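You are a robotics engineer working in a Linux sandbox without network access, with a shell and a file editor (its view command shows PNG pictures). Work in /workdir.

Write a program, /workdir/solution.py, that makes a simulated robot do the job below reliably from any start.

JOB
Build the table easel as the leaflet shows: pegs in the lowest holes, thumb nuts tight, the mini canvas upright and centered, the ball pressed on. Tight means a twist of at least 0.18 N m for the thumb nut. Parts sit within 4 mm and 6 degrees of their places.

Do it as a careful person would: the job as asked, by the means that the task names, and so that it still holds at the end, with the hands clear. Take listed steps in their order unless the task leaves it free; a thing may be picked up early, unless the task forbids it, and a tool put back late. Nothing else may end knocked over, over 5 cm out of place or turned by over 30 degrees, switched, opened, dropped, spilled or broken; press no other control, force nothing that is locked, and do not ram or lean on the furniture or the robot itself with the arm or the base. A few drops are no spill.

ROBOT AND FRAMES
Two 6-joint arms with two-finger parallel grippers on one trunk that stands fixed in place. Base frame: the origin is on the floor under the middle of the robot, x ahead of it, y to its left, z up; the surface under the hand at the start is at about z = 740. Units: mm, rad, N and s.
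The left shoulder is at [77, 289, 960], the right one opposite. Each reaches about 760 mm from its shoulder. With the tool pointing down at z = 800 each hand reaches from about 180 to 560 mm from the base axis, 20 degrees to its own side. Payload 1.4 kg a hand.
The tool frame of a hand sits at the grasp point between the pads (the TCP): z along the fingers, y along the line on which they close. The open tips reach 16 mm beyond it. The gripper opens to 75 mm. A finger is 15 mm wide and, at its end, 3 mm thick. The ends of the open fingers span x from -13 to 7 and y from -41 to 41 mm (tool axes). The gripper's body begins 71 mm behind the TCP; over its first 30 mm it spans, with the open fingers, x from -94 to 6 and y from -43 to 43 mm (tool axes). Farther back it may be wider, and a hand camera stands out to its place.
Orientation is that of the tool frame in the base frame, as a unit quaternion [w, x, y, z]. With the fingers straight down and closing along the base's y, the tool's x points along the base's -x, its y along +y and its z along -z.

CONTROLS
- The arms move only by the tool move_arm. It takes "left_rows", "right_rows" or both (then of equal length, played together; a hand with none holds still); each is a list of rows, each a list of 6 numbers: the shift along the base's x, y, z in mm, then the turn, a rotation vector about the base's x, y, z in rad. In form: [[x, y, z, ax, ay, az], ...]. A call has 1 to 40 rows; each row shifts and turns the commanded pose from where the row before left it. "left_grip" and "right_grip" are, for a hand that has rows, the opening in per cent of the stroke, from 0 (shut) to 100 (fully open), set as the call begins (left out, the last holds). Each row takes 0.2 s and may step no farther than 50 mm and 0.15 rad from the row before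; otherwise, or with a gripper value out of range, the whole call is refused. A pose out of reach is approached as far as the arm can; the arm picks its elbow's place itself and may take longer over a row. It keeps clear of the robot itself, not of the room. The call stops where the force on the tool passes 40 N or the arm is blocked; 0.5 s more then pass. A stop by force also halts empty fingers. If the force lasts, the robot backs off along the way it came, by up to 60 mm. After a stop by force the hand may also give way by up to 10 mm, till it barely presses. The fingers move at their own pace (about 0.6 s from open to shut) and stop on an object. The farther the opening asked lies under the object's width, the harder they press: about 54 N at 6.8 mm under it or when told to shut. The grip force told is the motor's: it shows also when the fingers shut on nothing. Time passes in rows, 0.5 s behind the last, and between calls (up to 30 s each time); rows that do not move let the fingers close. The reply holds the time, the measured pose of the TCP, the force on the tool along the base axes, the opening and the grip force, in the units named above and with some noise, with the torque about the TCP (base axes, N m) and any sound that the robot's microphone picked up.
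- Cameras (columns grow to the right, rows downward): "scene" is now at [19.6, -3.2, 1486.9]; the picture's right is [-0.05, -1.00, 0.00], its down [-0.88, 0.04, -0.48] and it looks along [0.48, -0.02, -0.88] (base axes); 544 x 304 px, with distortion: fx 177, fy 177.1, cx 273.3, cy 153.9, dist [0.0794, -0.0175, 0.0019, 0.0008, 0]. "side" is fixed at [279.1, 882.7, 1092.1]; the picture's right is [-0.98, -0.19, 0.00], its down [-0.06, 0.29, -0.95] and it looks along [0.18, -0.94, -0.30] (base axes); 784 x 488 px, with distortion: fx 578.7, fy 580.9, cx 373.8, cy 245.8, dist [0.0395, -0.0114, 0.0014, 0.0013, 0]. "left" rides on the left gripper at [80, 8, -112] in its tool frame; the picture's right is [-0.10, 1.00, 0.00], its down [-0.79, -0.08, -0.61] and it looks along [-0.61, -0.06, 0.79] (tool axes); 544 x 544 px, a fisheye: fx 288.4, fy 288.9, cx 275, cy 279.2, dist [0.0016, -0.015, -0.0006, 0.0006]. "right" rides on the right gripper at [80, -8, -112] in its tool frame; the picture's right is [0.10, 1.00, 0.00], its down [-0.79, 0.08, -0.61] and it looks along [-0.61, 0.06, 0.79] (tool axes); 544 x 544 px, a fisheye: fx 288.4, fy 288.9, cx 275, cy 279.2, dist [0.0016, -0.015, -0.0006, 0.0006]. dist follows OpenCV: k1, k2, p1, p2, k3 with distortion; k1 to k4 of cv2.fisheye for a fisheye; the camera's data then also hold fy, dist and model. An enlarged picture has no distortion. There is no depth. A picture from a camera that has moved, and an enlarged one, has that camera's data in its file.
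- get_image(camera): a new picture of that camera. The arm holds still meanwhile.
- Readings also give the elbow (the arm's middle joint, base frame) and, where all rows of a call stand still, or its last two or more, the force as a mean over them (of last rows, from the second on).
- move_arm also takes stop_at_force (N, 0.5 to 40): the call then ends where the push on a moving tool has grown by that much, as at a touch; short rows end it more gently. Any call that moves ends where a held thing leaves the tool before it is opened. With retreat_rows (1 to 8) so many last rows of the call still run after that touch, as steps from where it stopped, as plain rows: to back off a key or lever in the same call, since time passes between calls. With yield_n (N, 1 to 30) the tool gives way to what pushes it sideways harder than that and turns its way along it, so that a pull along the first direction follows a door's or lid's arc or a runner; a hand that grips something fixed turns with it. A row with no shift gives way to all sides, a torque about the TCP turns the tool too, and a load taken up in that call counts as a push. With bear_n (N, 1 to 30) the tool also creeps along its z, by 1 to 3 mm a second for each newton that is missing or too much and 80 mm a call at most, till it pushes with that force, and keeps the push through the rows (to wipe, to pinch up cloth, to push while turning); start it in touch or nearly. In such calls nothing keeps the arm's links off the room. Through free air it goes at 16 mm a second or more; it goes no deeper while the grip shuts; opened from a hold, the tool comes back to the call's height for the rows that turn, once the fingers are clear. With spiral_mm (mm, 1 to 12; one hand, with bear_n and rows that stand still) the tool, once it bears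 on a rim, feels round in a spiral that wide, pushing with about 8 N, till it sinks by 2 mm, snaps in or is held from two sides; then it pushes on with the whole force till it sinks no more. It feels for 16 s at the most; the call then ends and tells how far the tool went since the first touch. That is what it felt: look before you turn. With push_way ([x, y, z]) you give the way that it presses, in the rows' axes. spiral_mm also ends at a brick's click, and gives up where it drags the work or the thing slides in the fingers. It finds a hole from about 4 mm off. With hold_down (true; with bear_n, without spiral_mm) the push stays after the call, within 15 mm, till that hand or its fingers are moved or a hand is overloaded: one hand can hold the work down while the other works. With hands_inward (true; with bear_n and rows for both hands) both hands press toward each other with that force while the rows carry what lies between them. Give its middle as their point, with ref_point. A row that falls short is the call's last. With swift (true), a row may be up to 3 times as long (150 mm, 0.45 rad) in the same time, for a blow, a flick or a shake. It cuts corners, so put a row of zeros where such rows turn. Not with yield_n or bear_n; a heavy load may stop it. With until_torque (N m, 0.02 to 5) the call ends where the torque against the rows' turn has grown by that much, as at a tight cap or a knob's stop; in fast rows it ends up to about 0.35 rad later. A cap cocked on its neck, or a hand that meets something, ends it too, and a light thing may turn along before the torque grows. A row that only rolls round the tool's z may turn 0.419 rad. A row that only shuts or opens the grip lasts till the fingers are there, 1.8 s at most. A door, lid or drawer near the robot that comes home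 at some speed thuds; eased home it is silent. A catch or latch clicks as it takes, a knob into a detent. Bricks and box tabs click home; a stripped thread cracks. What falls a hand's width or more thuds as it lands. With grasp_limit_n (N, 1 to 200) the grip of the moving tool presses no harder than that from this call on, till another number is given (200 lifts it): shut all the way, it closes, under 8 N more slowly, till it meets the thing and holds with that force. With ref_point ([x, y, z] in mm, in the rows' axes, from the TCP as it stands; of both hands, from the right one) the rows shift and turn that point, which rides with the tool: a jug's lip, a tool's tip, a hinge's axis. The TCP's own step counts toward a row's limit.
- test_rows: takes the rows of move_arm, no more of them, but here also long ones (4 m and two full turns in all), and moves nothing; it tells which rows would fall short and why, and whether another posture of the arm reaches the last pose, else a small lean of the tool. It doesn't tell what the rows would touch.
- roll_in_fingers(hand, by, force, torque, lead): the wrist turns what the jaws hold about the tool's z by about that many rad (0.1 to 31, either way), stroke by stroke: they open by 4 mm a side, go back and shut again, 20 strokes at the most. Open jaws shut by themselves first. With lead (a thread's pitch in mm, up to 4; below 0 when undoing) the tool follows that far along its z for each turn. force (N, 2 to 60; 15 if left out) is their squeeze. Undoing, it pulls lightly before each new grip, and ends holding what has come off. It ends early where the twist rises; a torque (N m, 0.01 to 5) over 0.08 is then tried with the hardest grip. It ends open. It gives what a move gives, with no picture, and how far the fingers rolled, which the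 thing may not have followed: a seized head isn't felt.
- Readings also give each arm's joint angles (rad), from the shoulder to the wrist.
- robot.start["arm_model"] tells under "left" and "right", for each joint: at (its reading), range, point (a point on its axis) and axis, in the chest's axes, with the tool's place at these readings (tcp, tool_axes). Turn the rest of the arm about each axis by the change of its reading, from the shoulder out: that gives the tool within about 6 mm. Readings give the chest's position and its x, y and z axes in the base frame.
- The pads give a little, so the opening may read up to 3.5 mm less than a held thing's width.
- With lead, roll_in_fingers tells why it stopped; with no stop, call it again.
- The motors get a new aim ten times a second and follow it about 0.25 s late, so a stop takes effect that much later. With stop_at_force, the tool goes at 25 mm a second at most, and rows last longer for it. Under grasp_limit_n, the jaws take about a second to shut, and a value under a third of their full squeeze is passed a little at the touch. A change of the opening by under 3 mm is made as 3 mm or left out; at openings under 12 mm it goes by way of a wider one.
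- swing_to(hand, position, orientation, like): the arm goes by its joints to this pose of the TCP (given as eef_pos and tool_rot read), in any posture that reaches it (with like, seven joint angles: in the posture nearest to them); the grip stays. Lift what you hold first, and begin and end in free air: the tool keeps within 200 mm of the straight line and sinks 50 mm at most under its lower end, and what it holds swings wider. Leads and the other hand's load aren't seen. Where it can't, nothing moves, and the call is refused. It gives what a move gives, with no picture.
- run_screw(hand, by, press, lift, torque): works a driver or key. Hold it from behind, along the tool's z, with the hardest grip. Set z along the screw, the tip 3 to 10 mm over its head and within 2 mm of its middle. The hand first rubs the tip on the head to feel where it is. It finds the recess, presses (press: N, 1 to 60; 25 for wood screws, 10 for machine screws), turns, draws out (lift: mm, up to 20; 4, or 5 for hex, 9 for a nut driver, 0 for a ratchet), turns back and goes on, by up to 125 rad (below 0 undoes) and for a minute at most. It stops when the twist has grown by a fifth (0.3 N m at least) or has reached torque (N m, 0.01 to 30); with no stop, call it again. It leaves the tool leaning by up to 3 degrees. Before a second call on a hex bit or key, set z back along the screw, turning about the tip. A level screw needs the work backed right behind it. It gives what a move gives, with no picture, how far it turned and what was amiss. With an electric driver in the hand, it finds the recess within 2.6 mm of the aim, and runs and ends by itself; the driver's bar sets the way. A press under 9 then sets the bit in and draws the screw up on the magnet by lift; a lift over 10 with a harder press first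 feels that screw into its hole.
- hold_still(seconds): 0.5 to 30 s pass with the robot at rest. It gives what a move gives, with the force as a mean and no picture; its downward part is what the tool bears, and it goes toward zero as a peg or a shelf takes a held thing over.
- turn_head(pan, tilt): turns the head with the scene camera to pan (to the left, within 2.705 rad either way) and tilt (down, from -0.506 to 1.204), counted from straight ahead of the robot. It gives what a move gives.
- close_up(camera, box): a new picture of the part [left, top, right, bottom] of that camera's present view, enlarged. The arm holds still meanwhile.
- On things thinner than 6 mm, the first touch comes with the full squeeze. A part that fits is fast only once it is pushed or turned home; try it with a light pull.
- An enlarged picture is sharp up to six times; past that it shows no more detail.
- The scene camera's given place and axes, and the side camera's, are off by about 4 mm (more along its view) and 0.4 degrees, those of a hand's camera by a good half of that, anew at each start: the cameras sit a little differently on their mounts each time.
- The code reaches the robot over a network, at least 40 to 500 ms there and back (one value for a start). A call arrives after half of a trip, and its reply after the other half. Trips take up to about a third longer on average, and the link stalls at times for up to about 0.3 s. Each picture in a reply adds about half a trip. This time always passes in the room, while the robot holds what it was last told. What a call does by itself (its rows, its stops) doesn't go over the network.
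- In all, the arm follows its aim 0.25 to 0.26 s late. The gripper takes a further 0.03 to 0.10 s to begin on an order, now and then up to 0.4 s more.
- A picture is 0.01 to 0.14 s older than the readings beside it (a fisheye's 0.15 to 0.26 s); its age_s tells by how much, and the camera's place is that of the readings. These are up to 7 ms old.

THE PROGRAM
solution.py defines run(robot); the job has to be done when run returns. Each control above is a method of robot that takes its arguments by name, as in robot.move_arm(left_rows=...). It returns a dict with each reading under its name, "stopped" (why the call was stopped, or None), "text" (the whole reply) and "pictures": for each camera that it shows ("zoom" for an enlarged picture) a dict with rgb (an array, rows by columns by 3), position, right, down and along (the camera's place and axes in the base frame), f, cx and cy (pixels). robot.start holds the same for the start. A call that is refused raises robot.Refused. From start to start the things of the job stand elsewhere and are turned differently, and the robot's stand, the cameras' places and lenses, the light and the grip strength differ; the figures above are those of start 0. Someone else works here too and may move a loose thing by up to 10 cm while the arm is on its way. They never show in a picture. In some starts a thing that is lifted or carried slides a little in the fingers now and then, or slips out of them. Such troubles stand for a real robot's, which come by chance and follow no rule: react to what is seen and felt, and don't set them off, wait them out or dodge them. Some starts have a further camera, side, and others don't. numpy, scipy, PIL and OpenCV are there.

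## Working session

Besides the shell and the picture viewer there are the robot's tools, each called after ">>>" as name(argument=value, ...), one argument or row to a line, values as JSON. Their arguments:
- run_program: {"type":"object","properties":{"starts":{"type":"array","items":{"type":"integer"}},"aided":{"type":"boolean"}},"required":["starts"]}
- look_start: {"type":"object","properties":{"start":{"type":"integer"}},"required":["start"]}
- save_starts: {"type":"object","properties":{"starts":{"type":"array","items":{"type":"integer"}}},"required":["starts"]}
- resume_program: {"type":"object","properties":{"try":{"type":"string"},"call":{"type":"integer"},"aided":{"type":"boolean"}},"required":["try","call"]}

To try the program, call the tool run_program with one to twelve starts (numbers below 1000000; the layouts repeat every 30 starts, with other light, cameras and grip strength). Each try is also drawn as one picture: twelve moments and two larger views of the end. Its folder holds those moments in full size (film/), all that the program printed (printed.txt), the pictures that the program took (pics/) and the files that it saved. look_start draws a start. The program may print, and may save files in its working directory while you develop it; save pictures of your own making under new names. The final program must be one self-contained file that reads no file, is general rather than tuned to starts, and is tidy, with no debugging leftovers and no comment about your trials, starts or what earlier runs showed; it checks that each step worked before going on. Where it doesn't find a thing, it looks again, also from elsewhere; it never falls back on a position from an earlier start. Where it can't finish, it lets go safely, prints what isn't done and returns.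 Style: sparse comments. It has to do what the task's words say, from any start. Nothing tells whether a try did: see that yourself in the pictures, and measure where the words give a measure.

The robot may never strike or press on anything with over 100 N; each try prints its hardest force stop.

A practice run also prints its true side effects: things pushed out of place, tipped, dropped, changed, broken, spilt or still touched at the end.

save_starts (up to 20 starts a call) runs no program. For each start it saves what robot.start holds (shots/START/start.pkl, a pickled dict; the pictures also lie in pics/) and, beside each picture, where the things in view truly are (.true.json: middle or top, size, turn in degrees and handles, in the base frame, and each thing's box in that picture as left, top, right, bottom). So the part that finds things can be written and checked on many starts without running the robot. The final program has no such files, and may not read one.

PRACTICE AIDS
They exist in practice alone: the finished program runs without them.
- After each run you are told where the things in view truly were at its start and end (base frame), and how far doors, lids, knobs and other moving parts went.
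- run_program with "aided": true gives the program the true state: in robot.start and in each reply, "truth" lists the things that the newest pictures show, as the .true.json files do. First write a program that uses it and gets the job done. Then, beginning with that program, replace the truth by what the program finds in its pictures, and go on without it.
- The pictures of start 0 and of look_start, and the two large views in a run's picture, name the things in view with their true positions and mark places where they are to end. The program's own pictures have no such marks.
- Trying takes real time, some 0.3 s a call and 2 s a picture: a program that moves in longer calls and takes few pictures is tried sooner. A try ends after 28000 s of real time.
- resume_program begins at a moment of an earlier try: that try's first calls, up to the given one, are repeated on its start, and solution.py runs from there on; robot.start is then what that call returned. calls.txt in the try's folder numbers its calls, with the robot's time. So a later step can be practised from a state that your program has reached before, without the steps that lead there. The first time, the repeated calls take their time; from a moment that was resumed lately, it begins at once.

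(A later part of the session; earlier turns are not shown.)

```bash
cd /workdir && cat src/l_mate.py src/l_nut.py
```

```text
# ---------------------------------------------------------------- putting parts together

RIVALS = (0, 3, 6, 9, 12)


class Fitter(Handler):
    def __init__(self, robot):
        super().__init__(robot)
        self.seated, self.fastened, self.steady = {}, set(), set()
        self.eye = self.site = self.at_seat = None

    def beam(self):
        return self.base().world() @ BEAM

    def guide(self, seat):
        """The beam's frame as the parts that carry this seat hand it on."""
        def via(kind, side=0):
            host = next(s for s in self.seated if s.kind == kind and s.side == side)
            return self.seated[host].world() @ inv(host.poses[0])

        beam = self.beam()
        if seat.kind == "peg":
            return via("upright", seat.side)
        if seat.kind == "nut":
            T = via("upright", seat.side)
            to_hole = apply(inv(T) @ via("rail"), seat.lead) - seat.lead
            return T @ shift(*to_hole - np.clip(to_hole, -0.6, 0.6) * (1, 1, 0))
        if seat.kind in ("ledge", "rail"):
            z = seat.lead[2] + seat.mouths[0]
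            a, b = (apply(via("upright", i), (x, 0, z)) for i, x in enumerate((-SOCKET_X, SOCKET_X)))
            up, splay = unit((a + b) / 2 - beam[:3, 3]), norm(b - a) / 2 - SOCKET_X
            return frame((a + b) / 2 - z * up, up, np.cross(up, b - a)) @ shift(np.sign(seat.lead[0]) * splay)
        if seat.kind == "mast":
            return frame(beam[:3, 3], apply(via("rail"), (0, 0, 135)) - beam[:3, 3], beam[:3, 1])
        if seat.kind == "canvas":
            return beam @ shift(*(apply(inv(beam) @ via("ledge"), seat.lead) - seat.lead) * (0.5, 1, 1))
        return beam if seat.kind == "upright" else via("mast")

    def way_out(self, seat):
        return self.guide(seat)[:3, :3] @ seat.out

    def tool_at(self, arm, seat, P, height, aside=np.zeros(3)):
        return self.guide(seat) @ moved(P, seat.out * height + aside) @ inv(arm.held.local())

    def offset(self, thing, seat, P):
        """How far the part's leading point is from its seat, and the part's turn, in the beam's axes."""
        now = inv(self.guide(seat)) @ thing.world() @ inv(P)
        return np.r_[apply(now, seat.lead) - seat.lead, rotvec(now[:3, :3])]

    def height(self, seat):
        return self.offset(self.seated[seat], seat, seat.poses[0])[:3] @ seat.out

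    def settle(self, seat, height=None, reach=0):
        """Hangs a seated part on the base with the play of its joint; a given height is only a guess."""
        thing, base, P = self.seated[seat], self.base(), seat.poses[0]
        play, seen = np.array(seat.play, float), inv(base.world()) @ thing.world()
        if height is not None:
            play[2] = 3
        if seat.kind == "canvas":
            P, play[0] = moved(P, self.offset(thing, seat, P)[0] * EX), max(play[0], reach / 3)
        thing.put(inv(base.world()) @ self.guide(seat) @ moved(P, seat.out * (height or 0)), base)
        thing.loosen(play, apply(inv(P), seat.lead)).start_at(seen)
        thing.x[2] *= height is None

    def find_vantage(self, eye, space, spot, line_of_sight, groups, screens, limbs, span):
        """Brings a hand's camera to where it sees each group of parts around a spot, across a line of sight."""
        q = self.viewpoints(eye, spot, 4000, 190, 330, 0.5)
        if not len(q):
            return False
        C = eye.links(q)[2] @ eye.lens.T
        rays = spot - C[:, :3, 3]
        far = norm(rays, axis=1)
        merit = norm(np.cross(rays, line_of_sight), axis=1) / far - far / 600 - 0.05 * np.abs(q - eye.q).max(1)
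        order = np.argsort(-merit)[:400]
        order = order[space.gaps(q[order]) > 28][:60]
        marks = [np.vstack([apply(T, CLOUDS[kind]) for kind, T in group]) for group in groups]
        marks = [m[np.argsort(np.maximum(norm(m - spot, axis=1), 2 * span * self.rng.uniform(size=len(m))))[:50]]
                 for m in marks]
        for i in order:
            own_fingers = Node(C[i] @ inv(eye.lens.T), shape=eye.fingers.shape)
            shares = [seen_share(C[i], m, screens + [own_fingers], limbs) for m in marks]
            merit[i] += 4 * min(0.4, *shares) + sum(shares) / 2
        for i in sorted(order, key=lambda i: -merit[i])[:4]:
            corners = self.space(eye).route(q[i], 22, 150)
            if corners:
                eye.follow(corners)
                log("eye", len(q), len(order), round(merit[i], 2), round(far[i]), rays[i] / far[i], line_of_sight)
                return True
        return False

    def easel(self):
        return [self.base(), *self.seated.values()]

    def post_eye(self, arm, seat, P, height):
        """Lets the other hand's camera watch the joint from aside."""
        eye, thing = self.other(arm), arm.held
        spot = apply(self.guide(seat), seat.lead + seat.out * height)
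        tools = np.array([self.tool_at(arm, seat, P, h) for h in np.linspace(0, seat.travel + 20, 4)])
        at_work = self.tool_at(arm, seat, P, height + 4)
        stand_ins = [Node(T @ thing.local(), shape=thing.shape) for T in (*tools, at_work)]
        others = [t for t in self.things if t is not thing]
        space = Space(eye, arm, others + stand_ins + self.fixtures, eye.gap, other_q=arm.joints(tools)[0])
        groups = [[(thing.kind, stand_ins[-1].T)], [(t.kind, t.world()) for t in self.easel()]]
        screens = others + stand_ins[-1:] + [Node(at_work, shape=s) for s in (arm.fingers.shape, HAND_BODY)]
        limbs = limb_balls(arm, *arm.links(arm.joints(at_work[None])[0])[:2])[0]
        line_of_sight = unit(spot - (at_work @ arm.lens.T)[:3, 3])
        found = self.find_vantage(eye, space, spot, line_of_sight, groups, screens, limbs, seat.span)
        self.eye = eye if found else None

    def dismiss_eye(self):
        if self.eye:
            self.park(self.eye)
        self.eye = None

    def watch(self, arm, seat, thing, height, reach, rivals=(), support=0.45):
        """Measures the part against the easel with the hands' cameras; rivals are other heights that it may be at."""
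        def refit(guess):
            self.settle(seat, guess)
            return self.fit(views, targets, 3, 2)

        spot, arms = apply(self.guide(seat), seat.lead + seat.out * height), [a for a in (arm, self.eye) if a]
        wanted = np.r_[spot + max(62, seat.span + 5) * OCTAHEDRON, middle(thing) + max(20, seat.span) * OCTAHEDRON]
        details = [spot + x * self.beam()[:3, 0] + 45 * OCTAHEDRON for x in seat.details]
        views, base = [a.snap(points) for a in arms for points in (wanted, *details)], self.base()
        before = [(t, t.local()) for t in (thing, *self.easel())]
        base.put(base.local(), play=lying_play(base.local(), reach / 3, reach / 6))
        for s, t in self.seated.items():
            if s in self.steady:
                t.loosen()
            else:
                self.settle(s, *((self.height(s), reach) if t is thing else ()))
        if thing is arm.held:
            self.hold(arm, thing.local(), reach / 6, reach / 2 if seat.kind == "canvas" and self.eye else 0)
        targets = list(dict.fromkeys([thing, *self.easel()]))
        fit = self.fit(views, targets, reach)
        if rivals:
            guesses = [self.height(seat)] + [h for h in rivals if abs(h - self.height(seat)) > 2]
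            likeness = [refit(h).likeness(thing) + 0.04 * (h == guesses[0]) for h in guesses]
            log("   rivals", np.array(guesses), np.array(likeness))
            fit = refit(guesses[np.argmax(likeness)])
        good = fit.quality(thing) > 0.4 and max(fit.quality(t) for t in targets[1:]) > 0.5
        good = good and min(fit.support([thing]), fit.support(targets[1:])) > support
        log("   watch", seat.kind, round(fit.support([thing]), 2), round(fit.support(targets[1:]), 2), [(t.kind, round(float(fit.quality(t)), 2)) for t in targets], [a.tool.play @ a.tool.x / MM_DEG for a in arms])
        show(fit, views)
        if good:
            for t in targets:
                if t.x.size:
                    fit.keep(t)
            for a in arms:
                a.learn(fit, False)
            return fit.quality(thing)
        for node in fit.nodes:
            node.x[:] = 0
        for t, T in before:
            t.put(T, t.parent)
        return 0.0

    def sight(self, arm, seat, P, height, reach=5.0, aside=0):
        """How far the held part is beside its way in, and how far out from its seat; for the ledge, its worse end."""
        if not holds(arm):
            raise Trouble(f"the {seat.kind} has slipped")
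        watch = partial(self.watch, arm, seat, arm.held, height)
        if not (watch(reach) or watch(3 * reach, support=0) or self.find_hold(arm) and watch(reach, support=0)):
            raise Trouble(f"the {seat.kind} can't be made out at the easel")
        d = self.offset(arm.held, seat, P)
        log(" sight", d / MM_DEG, "at", height, arm.force)
        out = d[:3] @ seat.out
        tilt, swing = SOCKET_X * np.abs(d[4:]) * (seat.kind == "ledge")
        return norm(d[:3] - out * seat.out - aside) + swing, out + tilt

    def stir(self, arm, seat, P, height, aside, radius):
        """Circles the hand while it presses the part toward that height."""
        u, v = np.eye(3)[seat.out == 0]
        spiral = [math.sin(a / 4) * (math.cos(a) * u + math.sin(a) * v) for a in np.linspace(0, 4 * math.pi, 23)]
        arm.trace([self.tool_at(arm, seat, P, height, aside + radius * p) for p in spiral], trust=0)

    def stages(self, arm, seat, P):
        """The leading points that go in one after the other; the rail comes tilted and meets one stud at a time."""
        def tilted(x, angle):
            end = copy.copy(seat)
            end.lead, end.side, end.details = seat.lead + x * EX, int(x > 0), (0,)
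            return end, shift(*end.lead) @ turn(EY, angle) @ shift(*-end.lead) @ P

        if seat.kind != "rail":
            return [(seat, P)]
        ways = [[tilted(x, k * 5 * DEG) for x in (k * SOCKET_X, -k * SOCKET_X)] for k in (-1, 1)]
        return max(ways, key=lambda way: arm.joints(self.tool_at(arm, *way[0], seat.travel))[1])

    def size_up(self, arm, seat, P):
        """Holds the rail aside, so that the camera above it sees the studs; they stay so till they are touched."""
        runs = np.array([[self.tool_at(arm, seat, P, seat.travel + 17, y * s * EY) for s in (0, 0.5, 1)]
                         for y in (-55, 55)])
        q, room = arm.joints(runs)
        clear = np.minimum(200 * room, self.space(arm).gaps(q.reshape(-1, 6)).reshape(room.shape))[:, 1:].min(1)
        log("SIZE UP", clear)
        if clear.max() > 6:
            arm.slide(runs[clear.argmax(), 2])
            self.sight(arm, seat, P, seat.mouths[0])
            self.steady = set(self.seated)
            arm.slide(runs[0, 0])

    def enter(self, arm, seat, P, mouth, aside):
        """Lines the leading point up just before a mouth, moves on, and tells whether it went in."""
        arm.slide(self.tool_at(arm, seat, P, mouth + 4.5, aside), 5, 1, trust=0.6, stop_at_force=22)
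        for height in (3, 2.2, 1.5):
            beside = self.sight(arm, seat, P, mouth, 5, aside)[0]
            if beside < seat.capture * (1.2 - height / 5):
                break
            if beside > seat.capture + 2.5 and height < 3:
                return False
            arm.slide(self.tool_at(arm, seat, P, mouth + height, aside), 5, 1, trust=0.6)
        self.steady.discard(SEATS[seat.side])
        arm.slide(self.tool_at(arm, seat, P, mouth - 4, aside), 3, 1, trust=0.5, pushing=self.way_out(seat))
        if self.sight(arm, seat, P, mouth, 7)[1] < mouth - 2:
            return True
        log("STIR")
        self.stir(arm, seat, P, mouth - 5, aside, seat.capture + 1.5)
        return self.sight(arm, seat, P, mouth, 7)[1] < mouth - 2

    def thread(self, arm, seat, P, mouth):
        """Gets the held part's leading end into a mouth; the run-up takes the slack out of the joints."""
        stages = self.stages(arm, seat, P)
        for attempt in range(5):
            aside = rot(seat.out * 2.1 * attempt) @ EX * 0.9 * seat.capture * (attempt > 1)
            if seat.kind == "canvas":
                aside = (0, 2, -2, 4, -4)[attempt] * EY
            if seat.kind == "rail":
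                self.size_up(arm, seat, P)
            for height in (12, 8):
                arm.slide(self.tool_at(arm, *stages[0], mouth + height, aside), 5, 1, trust=0.6, stop_at_force=22)
                if arm.stopped and self.sight(arm, *stages[0], mouth, 7)[1] > mouth + height + 10:
                    raise Trouble(f"the {seat.kind} sticks on its way")
            entered = all(self.enter(arm, *stage, mouth, aside) for stage in stages)
            self.steady.clear()
            if entered:
                return
            log("MISS")
            if self.offset(arm.held, seat, P)[:3] @ seat.out > mouth + 12:
                break
            arm.slide(self.tool_at(arm, *stages[0], mouth + 17), 5, 0, trust=0)
        raise Trouble(f"the {seat.kind} doesn't go in")

    def send_home(self, arm, seat, P):
        """Pushes the part in by short steps that keep the hand on its line, and stirs it where it jams."""
        way, d = self.way_out(seat), self.offset(arm.held, seat, P)[:3]
        out = d @ seat.out
        aside = (d - out * seat.out) * (seat.play[0] < 0.5)
        for height in np.linspace(out, -2.5 if seat.kind == "peg" else -1.5, int(np.clip(out / 5, 0, 5)) + 2)[1:]:
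            arm.slide(self.tool_at(arm, seat, P, height, aside), 4, 1, trust=0.6, pushing=way, stop_at_force=22)
            if arm.stopped:
                break
        for beyond in (3, 5, 7):
            out = self.sight(arm, seat, P, seat.tell, 7)[1]
            if out > 20:
                raise Trouble(f"the {seat.kind} sticks on its way")
            if out > HIGHEST[seat.kind] - 0.4:
                log("JAM")
                self.stir(arm, seat, P, -beyond, aside, beyond / 2 + 0.5)
            elif seat.kind == "canvas" and abs(self.offset(arm.held, seat, P)[0]) > 0.9:
                arm.slide(self.tool_at(arm, seat, P, 0), 3, trust=0.6, pushing=way)
            else:
                return

    def find_seated(self, arm, seat, rivals=()):
        thing = self.seated[seat]
        watch = partial(self.watch, arm, seat, thing, seat.tell, rivals=rivals)
        if not (watch(6) or watch(16, support=0)):
            thing.doubted = True
            raise Trouble(f"the {thing.kind} isn't to be seen in its place")
        log(" seated", self.offset(thing, seat, seat.poses[0]) / MM_DEG)

    def inspect(self, seat):
        """Looks at a seated part from aside, with whichever hand gets a good view."""
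        thing, spot = self.seated[seat], apply(self.guide(seat), seat.lead + seat.tell * seat.out)
        groups = [[(thing.kind, thing.world())], [(t.kind, t.world()) for t in self.easel() if t is not thing]]
        measure = self.beam()[:3, 0] if seat.kind == "canvas" else self.way_out(seat)
        for arm in sorted(self.arms, key=lambda a: norm(a.T[:3, 3] - spot)):
            self.park(self.other(arm))
            if self.find_vantage(arm, self.space(arm), spot, measure, groups, self.things, np.zeros((0, 3)), seat.span):
                watch = partial(self.watch, arm, seat, thing, seat.tell, rivals=RIVALS)
                if max(watch(12) or seat.kind == "canvas" and watch(36), watch(5)) > 0.6:
                    log(" inspected", seat.kind, self.offset(thing, seat, seat.poses[0]) / MM_DEG)
                    return True
        return False

    def release(self, arm, seat, P):
        thing = arm.held
        self.let_go(arm, self.base(), -2 * self.way_out(seat) * (seat.kind == "peg"))
        thing.put(thing.local() @ inv(P) @ seat.poses[0], self.base())
        self.seated[seat] = thing

    def grip_table(self, seat, thing, rough):
        """The part's grips, and for each arm what they cost at the seat, with the pose to seat it in."""
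        coming, shut, width, dislike = grips_for(thing, rough)
        first, which = distinct(np.c_[shut.reshape(-1, 16), width])
        for arm in self.arms:
            cost, goals = self.seat_costs(arm, seat, thing, shut[first], width[first], self.beam())
            yield arm, coming, shut, width, cost[which] + dislike, goals[which]

    def racked(self, thing):
        return thing.kind == "canvas" and norm(thing.world()[:3, 3] - self.of_kind("holder")[0].world()[:3, 3]) < 30

    def direct_plan(self, seat, thing):
        plans = []
        for arm, coming, shut, width, cost, goals in self.grip_table(seat, thing, self.racked(thing)):
            cost = self.pick_costs(arm, thing, coming, opening(coming, shut, width), cost)
            i = cost.argmin()
            plans.append(Plan(cost[i], arm, coming[i], shut[i], width[i], goals[i]))
        return min(plans, key=lambda p: p.cost)

    def staged_plan(self, seat, thing, rest=None, short=np.eye(4)):
        """Moves the part to a spot from which it can be seated, as it lies or to just short of another rest."""
        spots, crowding = self.spots(thing, rest)
        onward = np.full(len(spots), NEVER)
        lying = thing if rest is None else new_thing(thing.kind, rest)
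        for arm, coming, _, width, cost, _ in self.grip_table(seat, lying, False):
            g = np.argsort(cost)[:30]
            total = cost[g] + self.reach_cost(arm, self.approach(spots[:, None] @ coming[g]))
            s = np.argsort(total.min(1))[:120]
            best = g[total[s].argmin(1)]
            bodies = [t for t in self.things if t is not thing] + self.fixtures
            room = self.room_cost(arm, self.approach(spots[s] @ coming[best]), np.minimum(75, width[best] + 15), bodies)
            onward[s] = np.minimum(onward[s], total[s].min(1) + room)
        good = np.argsort(onward + crowding)[:60]
        return self.transfer_plan(thing, spots[good] @ short, (onward + crowding)[good])

    def tumble_plans(self, seat, thing):
        """Plans that lay a fallen part on another side; the hand can't turn quite so far, so it tips the last bit."""
        T = thing.world()
        for axis in np.unique([y for _, y, _, _ in GRIPS[thing.kind] if abs(T[2, :3] @ y) < 0.14], axis=0):
            for k in (-1, 1):
                rest, landing = (on_table(thing.kind, T @ turn(axis, k * a * DEG)) for a in (90, 77.5))
                if apply(rest, thing.shape.centre)[2] < TABLE + 32:
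                    yield self.staged_plan(seat, thing, rest, inv(rest) @ landing)

    def loose(self, kind):
        return [t for t in self.of_kind(kind) if t.parent is None]

    def fetch(self, seat):
        """Takes a part for the seat in a grip that can seat it, laying it elsewhere first if need be."""
        for thing in self.movables():
            if thing.kind != seat.kind and unevenness(thing.kind, thing.world()) > 4:
                self.clear_away(thing)
        for moves in range(4):
            loose = self.loose(seat.kind)
            if not loose:
                raise Trouble(f"the {seat.kind} can't be found")
            for thing in loose:
                if thing.fallen and thing.kind in SMALL:
                    self.examine(thing)
            plan, thing = min(((self.direct_plan(seat, t), t) for t in loose), key=lambda p: p[0].cost)
            log("DIRECT", seat.kind, plan.arm.hand, round(plan.cost, 2), plan.shut[:3].round(2).tolist())
            if plan.cost > 4 + 3 * moves and not self.racked(thing):
                staged = [(p, t) for t in loose for p in [self.staged_plan(seat, t)] if p]
                tumbling = not staged and plan.cost >= NEVER and seat.kind in SMALL
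                if tumbling:
                    staged = [(p, t) for t in loose if upset(t) for p in self.tumble_plans(seat, t) if p]
                first, part = min(staged, key=lambda p: p[0].cost, default=(None, None))
                log("STAGED", tumbling, first and (first.arm.hand, round(first.cost, 2), first.goal[:3, 3]))
                if first and first.cost + 2 + 3 * moves < plan.cost:
                    self.pick(part, first)
                    self.put_down(first.arm, first.goal)
                    if tumbling:
                        self.mistrust(part)
                    continue
            if plan.cost < NEVER:
                self.pick(thing, plan)
                return plan.arm
            if self.racked(thing):
                break
            if not self.bring_near():
                self.clear_away(thing)
        raise Trouble(f"no grip gets the {seat.kind} to its place")


def upset(thing):
    return abs(thing.world()[2, 2] - resting(thing.kind)[0][2, 2]) > 0.2


def seen_share(C, points, bodies, limbs):
    """The share of the points that a camera at C has in plain view."""
    own = apply(inv(C), points)
    depth = norm(own, axis=1)
    rays, balls = own / depth[:, None], apply(inv(C), limbs)
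    along = np.clip(rays @ balls.T, 0, depth[:, None])
    hidden = (norm(rays[:, None] * along[..., None] - balls, axis=-1) < LIMB_RADII[:len(limbs)]).any(1)
    return ((first_hit(bodies, C, rays)[0] > depth - 2) & ~hidden & (rays[:, 2] > 0.65)).mean()


# ---------------------------------------------------------------- the thumb nuts and the ball

NOTCH = 7.5 * DEG
KNOB_PITCHES = np.arange(-6, 7) * NOTCH
KNOB_GRIPS = np.array([frame((0, 0, 13), rot(EY * a) @ -EZ, EY) @ shift(z=-PAD) for a in KNOB_PITCHES])
KNOB_GAP, TWIST = 37.0, 0.28


class Fastener(Fitter):
    def knob_frame(self, seat):
        return pose(self.seated[seat].world()[:3, 3], self.beam()[:3, :3])

    def stroke_plan(self, seat, wanted):
        """The arm, the grip and the angle of the longest stroke round a knob's axis, up to the notches wanted."""
        grips = np.array([turn(EZ, -a * NOTCH) for a in range(48)]) @ KNOB_GRIPS[:, None]
        T = self.knob_frame(seat) @ grips
        runs = np.stack([T, T @ shift(z=-30)], 2)
        bodies = [t for t in self.things if t is not self.seated[seat]] + self.fixtures
        plans = []
        for arm in self.arms:
            q, room = arm.joints(runs)
            ok = (room > (0.12, 0.05)).all(-1) & (np.abs(q - np.roll(q, 1, 1)).max((2, 3)) < 0.35)
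            ok[ok] = self.room_cost(arm, runs[ok], np.full(ok.sum(), KNOB_GAP + 3), bodies) < 3
            notches = np.cumprod([np.roll(ok, -k, 1) for k in range(wanted + 1)], 0).sum(0) - 1
            merit = notches - 2 * np.abs(KNOB_PITCHES + 2 * NOTCH)[:, None] + np.clip(room[..., 0], 0, 0.5)
            best = np.unravel_index(merit.argmax(), merit.shape)
            plans.append((merit[best], arm, grips[best], notches[best] * NOTCH))
        return max(plans, key=lambda p: p[0])[1:]

    def straddle(self, seat, wanted):
        """Sets open fingers round a knob that has been put on."""
        arm, grip, span = self.stroke_plan(seat, wanted)
        log("STROKE", arm.hand, span / DEG)
        if span < min(2, wanted - 1) * NOTCH:
            raise Trouble(f"no hand can work the {seat.kind}")
        self.park(self.other(arm))
        self.go(arm, arm.joints(self.knob_frame(seat) @ grip @ shift(z=-30))[0], KNOB_GAP + 3)
        for back in (12, 0):
            self.find_seated(arm, seat)
            arm.slide(self.knob_frame(seat) @ grip @ shift(z=-back), 6, trust=0.4)
        return arm, grip, span

    def wind(self, arm, seat, grip, angle, pace=NOTCH, **options):
        """Swings the hand round the stud to that angle from the start of its stroke."""
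        W = self.knob_frame(seat) @ shift(z=-1)
        now = 1.5 - wrap(yaw_of(inv(W) @ arm.T @ inv(grip)) + 1.5)
        angles = np.linspace(now, angle, int(abs(angle - now) / pace) + 2)[1:]
        return arm.trace([W @ turn(EZ, -a) @ grip for a in angles], 1, 3, **options)

    def tighten(self, seat):
        """Runs the nut down in long strokes, then makes it tight in a slow one that stops at the twist."""
        arm, grip, span = self.straddle(seat, 21)
        turned, unseen, snug = 0.0, 0.0, False
        while turned < 60:
            angle, pace, stop = (min(span, 26 * DEG), 1.5 * DEG, TWIST) if snug else (span, NOTCH, TWIST / 2)
            reply = self.wind(arm, seat, grip, angle, pace, gap=0, trust=0, until_torque=stop)
            twist = np.dot(reply[arm.hand + "_wrist_torque"], self.beam()[:3, 2])
            met, gripped = "torque" in (arm.stopped or ""), 21 < arm.gap < 28
            log("  stroke", snug, met, round(twist, 2), arm.gap, arm.force)
            if not gripped or arm.stopped and not met:
                self.seated[seat].doubted = True
                raise Trouble("the fingers lost the nut")
            tight, snug = snug and (met or twist > TWIST + 0.04), met or twist > 0.2
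            self.wind(arm, seat, grip, 0, gap=KNOB_GAP, trust=0.3)
            turned, unseen = turned + angle, unseen + angle
            if unseen > 7 or snug:
                unseen = 0.0
                self.find_seated(arm, seat, RIVALS[:3] if tight else ())
                if tight and self.height(seat) < 2.2:
                    self.fastened.add(seat)
                    return self.withdraw(arm)
        raise Trouble("the nut doesn't get tight")

    def press(self, seat):
        """Pushes the ball till it snaps on, keeping the hand on the mast's line as the arm bends."""
        arm, grip, _ = self.straddle(seat, 1)
        for most in (18, 26, 33):
            arm.set_gap(0)
            T, way, depth, snapped = arm.T, self.way_out(seat), 0, False
            while 21 < arm.gap < 28 and depth < 50 and not (snapped or arm.stopped or arm.force @ way > most):
                depth += 2
                snapped = "snap" in arm.trace([moved(T, -way * depth)], trust=0.8, pushing=way)["text"]
                log("  press", depth, arm.force, snapped)
            if not arm.stopped:
                arm.trace(line(moved(T, -way * depth), moved(T, -way), 5), trust=0)
            arm.set_gap(KNOB_GAP)
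            if snapped:
                self.fastened.add(seat)
                self.straighten(arm, seat, grip)
                return self.withdraw(arm)
            self.find_seated(arm, seat)
            arm.slide(T, 3, trust=1)
        self.seated[seat].doubted = True
        raise Trouble("the ball doesn't snap on")

    def straighten(self, arm, seat, grip):
        """Draws the frame forward by the ball, held lightly, and eases it back, so that it sags less in its sockets."""
        self.find_seated(arm, seat)
        arm.slide(self.knob_frame(seat) @ grip, 6, trust=0.4)
        way, back = self.way_out(seat), self.beam()[:3, 1]
        lean = apply(self.guide(seat), seat.lead) - apply(self.beam(), seat.lead)
        upright = moved(arm.T, (lean @ way) * way - lean)
        log("  LEAN", self.beam()[:3, :3].T @ lean)
        try:
            arm.play([STILL] * 8, 0, grasp_limit_n=6)
            for forward in (15, 3):
                arm.slide(moved(upright, -forward * back), 2, trust=0)
                log("  drawn", self.beam()[:3, :3].T @ (arm.T - upright)[:3, 3], arm.gap, arm.force)
        finally:
            arm.set_gap(KNOB_GAP, grasp_limit_n=200)
```

```bash
cd /workdir && cat src/j_survey.py
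```

```text
# ---------------------------------------------------------------- keeping track of where things are

CUBE = np.array([(x, y, z) for x in (-1, 1) for y in (-1, 1) for z in (-1, 1)], float)
STAND = SHAPES["holder"].hulls + [hull + (0, 0, 6) for hull in SHAPES["canvas"].hulls]


class Surveyor(Bench):
    def aim_head(self, pan):
        self.robot.turn_head(pan=pan, tilt=1.07)
        whole = View(self.robot.get_image(camera="scene")["pictures"]["scene"])
        uv = whole.project([(x, y, TABLE) for x in (170, 900) for y in (-560, 740)])
        low, high = np.maximum(uv.min(0), 4), np.minimum(uv.max(0), (whole.w - 5, whole.h - 5))
        half = (high - low) / 2
        self.tiles = [[int(v) for v in np.r_[low + half * k - 4, low + half * k + half + 4]]
                      for k in ((0, 0), (0, 1), (1, 0), (1, 1))]
        self.head = Node(whole.T)

    def overview(self):
        for arm in self.arms:
            self.park(arm)
        self.overview_views = [View(self.robot.close_up(camera="scene", box=box)["pictures"]["zoom"])
                               for box in self.tiles]
        for view in self.overview_views:
            view.node = self.head
        return Plot(self.overview_views)

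    def mask_room(self, plot, beyond=0):
        plot.unknown |= ((GROUND[..., 0] < self.edge - beyond) | (GROUND[..., 1] < self.ends[0])
                         | (GROUND[..., 1] > self.ends[1]))
        for body in self.fixtures + self.hands():
            plot.cover(body, 0)
        plot.unknown |= plot.outline(PLATFORM.shape.hulls[:1], np.eye(4))
        for arm in self.arms:
            balls = limb_balls(arm, *arm.links(arm.q[None])[:2])[0]
            cubes = [c + 0.7 * r * CUBE for c, r in zip(balls, LIMB_RADII) if c[2] + r < plot.eye[2]]
            plot.unknown |= plot.outline(cubes, np.eye(4))

    def first_survey(self):
        for pan in (0, 0.2, -0.2):
            self.things, self.fixtures = [], []
            self.aim_head(pan)
            plot = self.overview()
            self.edge, *self.ends = plot.table_limits()
            self.mask_room(plot)
            self.find_stand(plot)
            self.fixtures = [body for body in [plot.leaflet()] if body]
            self.mask_room(plot)
            self.find_missing(plot)
            if self.of_kind("base") and self.of_kind("holder"):
                return
        raise Trouble("the base or the canvas holder can't be found")

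    def find_stand(self, plot):
        """Finds the canvas standing in its holder."""
        found = plot.matches(STAND, shift(z=TABLE), plot.tinted[BLUE] | plot.tinted[BLACK] | plot.tinted[WHITE])
        log("stand", found and found[0][0])
        if not found or found[0][0] < 0.5:
            return False
        T = found[0][1]
        facing = np.sign((plot.eye - T[:3, 3]) @ T[:3, 1])
        face = plot.outline([np.array([(x, 9 * facing, z) for x in (-80, 80) for z in (45, 140)])], T)
        painted = (plot.tinted[BLUE] | plot.tinted[BLACK])[face].mean() > 0.4
        T = T @ turn(EZ, math.pi * (painted == (facing > 0)))
        stand = [new_thing("holder", T, 5, 2), new_thing("canvas", T @ shift(z=6), 5, 2)]
        fit = Fit(plot.views, stand, [], 10)
        if self.things and fit.quality(stand[1]) < 0.6:
            return False
        self.things = [t for t in self.things if t.kind not in ("holder", "canvas")] + stand
        for thing in stand:
            thing.put(thing.local(), play=lying_play(T, 4, 1.5))
            plot.cover(thing, 4)
        return True

    def missing(self):
        return [kind for kind, n in KIT.items() for _ in range(n - len(self.of_kind(kind)))]

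    def find_missing(self, plot):
        """The plain finds go first, so that a part isn't taken for another that is out of sight."""
        for least in (1.45, 0):
            for kind in self.missing():
                thing = plot.find(kind, self.things + self.hands(), least)
                log("found", kind, thing and middle(thing))
                if thing:
                    thing.fallen = kind in self.dropped
                    self.things.append(thing)
                    plot.cover(thing)

    def align_head(self):
        """Brings the head into line with what the hands have seen, provided that the base has stayed put."""
        base, T, plot = self.base(), self.base().world(), self.overview()
        self.mask_room(plot)
        there, d = self.confirm(plot, [base]), gap_between(T, base.world())
        log("base stayed", there, d / MM_DEG)
        if not there or norm(d[:2]) + 100 * abs(d[5]) > 4:
            raise Trouble("the base has been moved")
        base.put(T)
        self.head.loosen([5, 5, 6, 0.6, 0.6, 0.6])
        for reach in (16, 5):
            fit = Fit(self.overview_views, self.things, [], reach, 2)
        log("head", self.head.play @ self.head.x / MM_DEG, [round(fit.quality(t), 2) for t in self.things])
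        for node in fit.nodes:
            fit.keep(node)
        self.head.loosen()
        self.aligned = True

    def confirm(self, plot, group):
        """Checks that a thing, with what hangs on it, is where it was thought to be or hidden from view."""
        thing = group[0]
        if np.mean([plot.share(t, plot.unknown) for t in group]) > 0.6:
            return not thing.doubted
        for t in group[1:]:
            t.loosen()
        thing.put(thing.local(), play=lying_play(thing.local(), 4, 400 / thing.shape.radius))
        for reach in (10, 4):
            fit = Fit(plot.views, group, self.things + self.hands(), reach, 2)
        tinted = plot.share(thing, plot.tinted[thing.shape.tint] | plot.tinted[BLACK] | plot.unknown)
        log("confirm", thing.kind, round(fit.quality(thing), 2), round(tinted, 2))
        mottled = len(group) > 1 or thing.kind == "canvas"
        good = fit.quality(thing) > (0.8 if thing.doubted else 0.62) and (tinted > 0.6 or mottled)
        thing.put(thing.local() if good else thing.T, play=lying_play(thing.T, 3, 1))
        return good

    def survey(self):
        """Looks over the table again and finds what has moved."""
        plot = self.overview()
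        self.mask_room(plot)
        lying = [t for t in self.things if t.parent is None]
        if all(t in lying for t in self.of_kind("canvas")) and self.find_stand(plot):
            lying = [t for t in lying if t in self.things]
        for thing in sorted(lying, key=lambda t: -t.shape.radius):
            group = [thing] + [t for t in self.things if t.parent is thing]
            if not self.confirm(plot, group):
                if len(group) > 1 or thing.kind == "holder":
                    self.relocate(plot, group)
                else:
                    self.things.remove(thing)
                    continue
            thing.doubted = False
            for t in group:
                plot.cover(t)
        self.find_missing(plot)
        self.search()
        for kind in set(self.missing()) & set(FLAT_SIDED):
            for _, T in plot.matches(main_hulls(kind), resting(kind)[0], plot.tinted[SHAPES[kind].tint])[:1]:
                self.things.append(new_thing(kind, T))
                self.things[-1].fallen = self.things[-1].doubted = True
        for thing in [t for t in self.things if t.fallen and t.parent is None and t.kind in FLAT_SIDED]:
            self.find_lean(thing)

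    def relocate(self, plot, group):
        hulls = [apply(inv(group[0].world()) @ t.world(), hull) for t in group for hull in t.shape.hulls]
        patch = np.any([plot.tinted[t.shape.tint] for t in group], 0) | plot.tinted[BLUE] * (len(group) > 10)
        found = plot.matches(hulls, shift(z=TABLE), patch)
        if found and found[0][0] > 0.5:
            group[0].put(found[0][1])
            self.confirm(plot, group)

    def search(self):
        """Looks with the hands into the places that the head can't see."""
        xs, ys = np.meshgrid(np.arange(self.edge - 30, 800, 22), np.arange(self.ends[0] + 10, self.ends[1], 22))
        ground = np.c_[xs.ravel(), ys.ravel(), np.full(xs.size, TABLE + 7)]
        bodies = self.things + self.fixtures + [PLATFORM]
        for body in self.fixtures + [PLATFORM]:
            ground = ground[body.shape.distance(apply(inv(body.world()), ground)) > 0]
        need = np.where(in_view(self.head.world(), ground, bodies + self.hands(), 0), 0.02, 1.0)
        for _ in range(8):
            if not set(self.missing()) - {"block"}:
                return
            options = []
            for arm in self.arms:
                aims = ground[self.rng.choice(len(ground), 12, p=need / need.sum())]
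                q = np.vstack([self.viewpoints(arm, aim, 120, 260, 420, 1.5)[:6] for aim in aims])
                for qi in q[self.space(arm).gaps(q) > 35] if len(q) else []:
                    C = arm.links(qi)[2] @ arm.lens.T
                    seen = in_view(C, ground, bodies + [Node(C @ inv(arm.lens.T), shape=arm.fingers.shape)], 0.7)
                    seen &= norm(ground - C[:3, 3], axis=1) < 480
                    options.append((need @ seen, arm, qi, seen))
            _, arm, q, seen = max(options, key=lambda o: o[0])
            self.go(arm, q)
            self.find_missing(self.hand_plot(arm, self.things))
            need[seen] *= 0.05
            self.park(arm)

    def hand_plot(self, arm, known):
        view = arm.snap()
        arm.tool.loosen()
        view.node = Node(arm.lens.world())
        plot = Plot([view])
        self.mask_room(plot, 40)
        for thing in known:
            plot.cover(thing, 4)
        return plot

    def new_side(self, thing, sides, farther=0):
        """Takes a hand's camera to where it sees a thing from as far as may be from the sides so far, and adds that."""
        centre, others, options = middle(thing), [t for t in self.things if t is not thing] + [PLATFORM], []
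        for arm in self.arms:
            self.park(arm)
        for arm in self.arms:
            q = self.viewpoints(arm, centre, 1500, 150 + farther, 230 + farther, 1.2)[:200]
            for qi in q[self.space(arm).gaps(q) > 25] if len(q) else []:
                T = arm.links(qi)[2]
                screens = others + [Node(T, shape=arm.fingers.shape)]
                if in_view(T @ arm.lens.T, centre + 12 * OCTAHEDRON, screens, 0.7).all():
                    side = unit((T @ arm.lens.T)[:3, 3] - centre)
                    options.append((norm(side - sides, axis=1).min(), arm, qi, side))
        if not options:
            raise Trouble(f"no camera gets a view of the {thing.kind}")
        _, arm, q, side = max(options, key=lambda o: o[0])
        self.go(arm, q)
        sides.append(side)
        return arm

    def find_lean(self, thing):
        """Looks from three sides at a part that has fallen, as it may have come to rest on something."""
        kind, others, sides, found = thing.kind, [t for t in self.things if t is not thing], [-EZ], []
        thing.fallen = kind == "clamp"
        plots = [self.hand_plot(self.new_side(thing, sides, 40 + thing.shape.radius), others) for _ in range(3)]
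        poses, levers = fillings(plots, kind, middle(thing), self.rng)
        views, before = [plot.views[0] for plot in plots], thing.world()
        for T in (before, *poses):
            thing.put(T, play=np.r_[4, 4, 4, 250 / levers])
            for view in views:
                view.node.loosen((1, 1, 1, 0.2, 0.2, 0.2))
            for reach in (10, 4):
                fit = Fit(views, [thing], others, reach, 2)
            log("lean", kind, round(fit.quality(thing), 2), round(fit.likeness(thing), 2), middle(thing), thing.world()[2, :3], round(unevenness(kind, thing.world()), 1))
            if fit.quality(thing) > 0.55:
                found.append((fit.likeness(thing), thing.world()))
        T = max(found, key=lambda f: f[0], default=(0, before))[1]
        thing.put(T if unevenness(kind, T) > 4 else laid_flat(kind, T), play=lying_play(T, 3, 2))
        log("LEANS", kind, middle(thing), thing.world()[2, :3], unevenness(kind, thing.world()), len(found))
        if thing.doubted and not found:
            self.things.remove(thing)
        thing.doubted = False

    def examine(self, thing):
        """Looks from several sides at a small part that has fallen, till it is plain how it has come to rest."""
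        if thing.kind == "ball":
            return self.find_bore(thing)
        sides, evidence = [-EZ], 0
        rivals = [turn(EZ, a * DEG) @ T for T in resting(thing.kind) for a in range(0, 360, 30)]
        while len(sides) < 6:
            arm, centre = self.new_side(thing, sides), middle(thing)
            view, tallies, poses = arm.snap(centre + (thing.shape.radius + 25) * OCTAHEDRON), [], []
            for T in rivals:
                arm.loosen()
                thing.put(moved(T, centre * (1, 1, 0)), play=lying_play(T, 5, 12))
                self.fit([view], [thing], 14, 2)
                fit = self.fit([view], [thing], 4, 2)
                tallies.append(fit.tally(thing) + fit.tally(thing, 26))
                poses.append(thing.world())
            found, expected = np.transpose(tallies)
            score = (2 * found - expected) / (found.max() + 8)
            evidence = evidence + score
            best = poses[evidence.argmax()]
            others = [e for e, T in zip(evidence, poses) if not alike(thing.kind, T, best)]
            log("examine", thing.kind, sides[-1], evidence.argmax(), score.reshape(-1, 12).max(1), evidence.max() - max(others))
            thing.put(best, play=lying_play(best, 3, 3))
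            if score.max() < 0.3:
                thing.doubted = True
                raise Trouble(f"the {thing.kind} isn't where it was")
            if len(sides) > 2 and evidence.max() > max(others) + 0.15:
                break
        thing.fallen = False

    def find_bore(self, ball):
        """Looks round a fallen ball for the dark spot of its hole; where none shows, the ball stands on it."""
        sides, darkest, R = [-EZ], 0.08, AS_IS
        turns = Rotation.random(6000, self.rng).as_matrix()
        ring = np.array([rot(EZ * a) @ EX for a in np.arange(12) * math.pi / 6])
        while len(sides) < 8 and darkest < 0.5:
            arm = self.new_side(ball, sides)
            view, C = arm.snap(middle(ball) + 38 * OCTAHEDRON), arm.lens.world()
            red, green, blue = cv2.GaussianBlur(view.smooth, (5, 5), 0).transpose(2, 0, 1)
            labels = ndimage.label(ndimage.binary_fill_holes((red > 1.6 * green + 6) & (green < 1.5 * blue + 10)))[0]
            areas = np.bincount(labels.ravel())[1:]
            if areas.max(initial=0) < 300:
                ball.doubted = True
                raise Trouble("the ball isn't where it was")
            patch = labels == 1 + areas.argmax()
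            ray = unit(C[:3, :3] @ view.rays(np.argwhere(patch)[:, ::-1]).mean(0))
            centre, facing = C[:3, 3] + ray * (TABLE + 12.5 - C[2, 3]) / ray[2], turns[turns[:, :, 2] @ ray > 0.3]
            circles = [apply(inv(C), centre + (r * ring - 10 * EZ) @ facing.transpose(0, 2, 1)) for r in (2.5, 5.8)]
            hole, face = (ndimage.map_coordinates(red * patch, view.pixels(c).T[::-1], order=1) + 5 for c in circles)
            contrast = np.log(np.sort(face, 0)[2] / hole.mean(0))
            log("examine ball", sides[-1], round(contrast.max(), 2), facing[contrast.argmax()][:, 2], centre)
            if contrast.max() > darkest:
                darkest, R = contrast.max(), pose(R=facing[contrast.argmax()])
            T = on_table("ball", R)
            T = moved(T, (centre - apply(T, 10 * EZ)) * (1, 1, 0))
            ball.put(T, play=lying_play(T, 3, 3))
        ball.fallen = False


def in_view(C, points, bodies, cone):
    own = apply(inv(C), points)
    depth = norm(own, axis=1)
    return (first_hit(bodies, C, own / depth[:, None])[0] > depth - 2) & (own[:, 2] > cone * depth)
```

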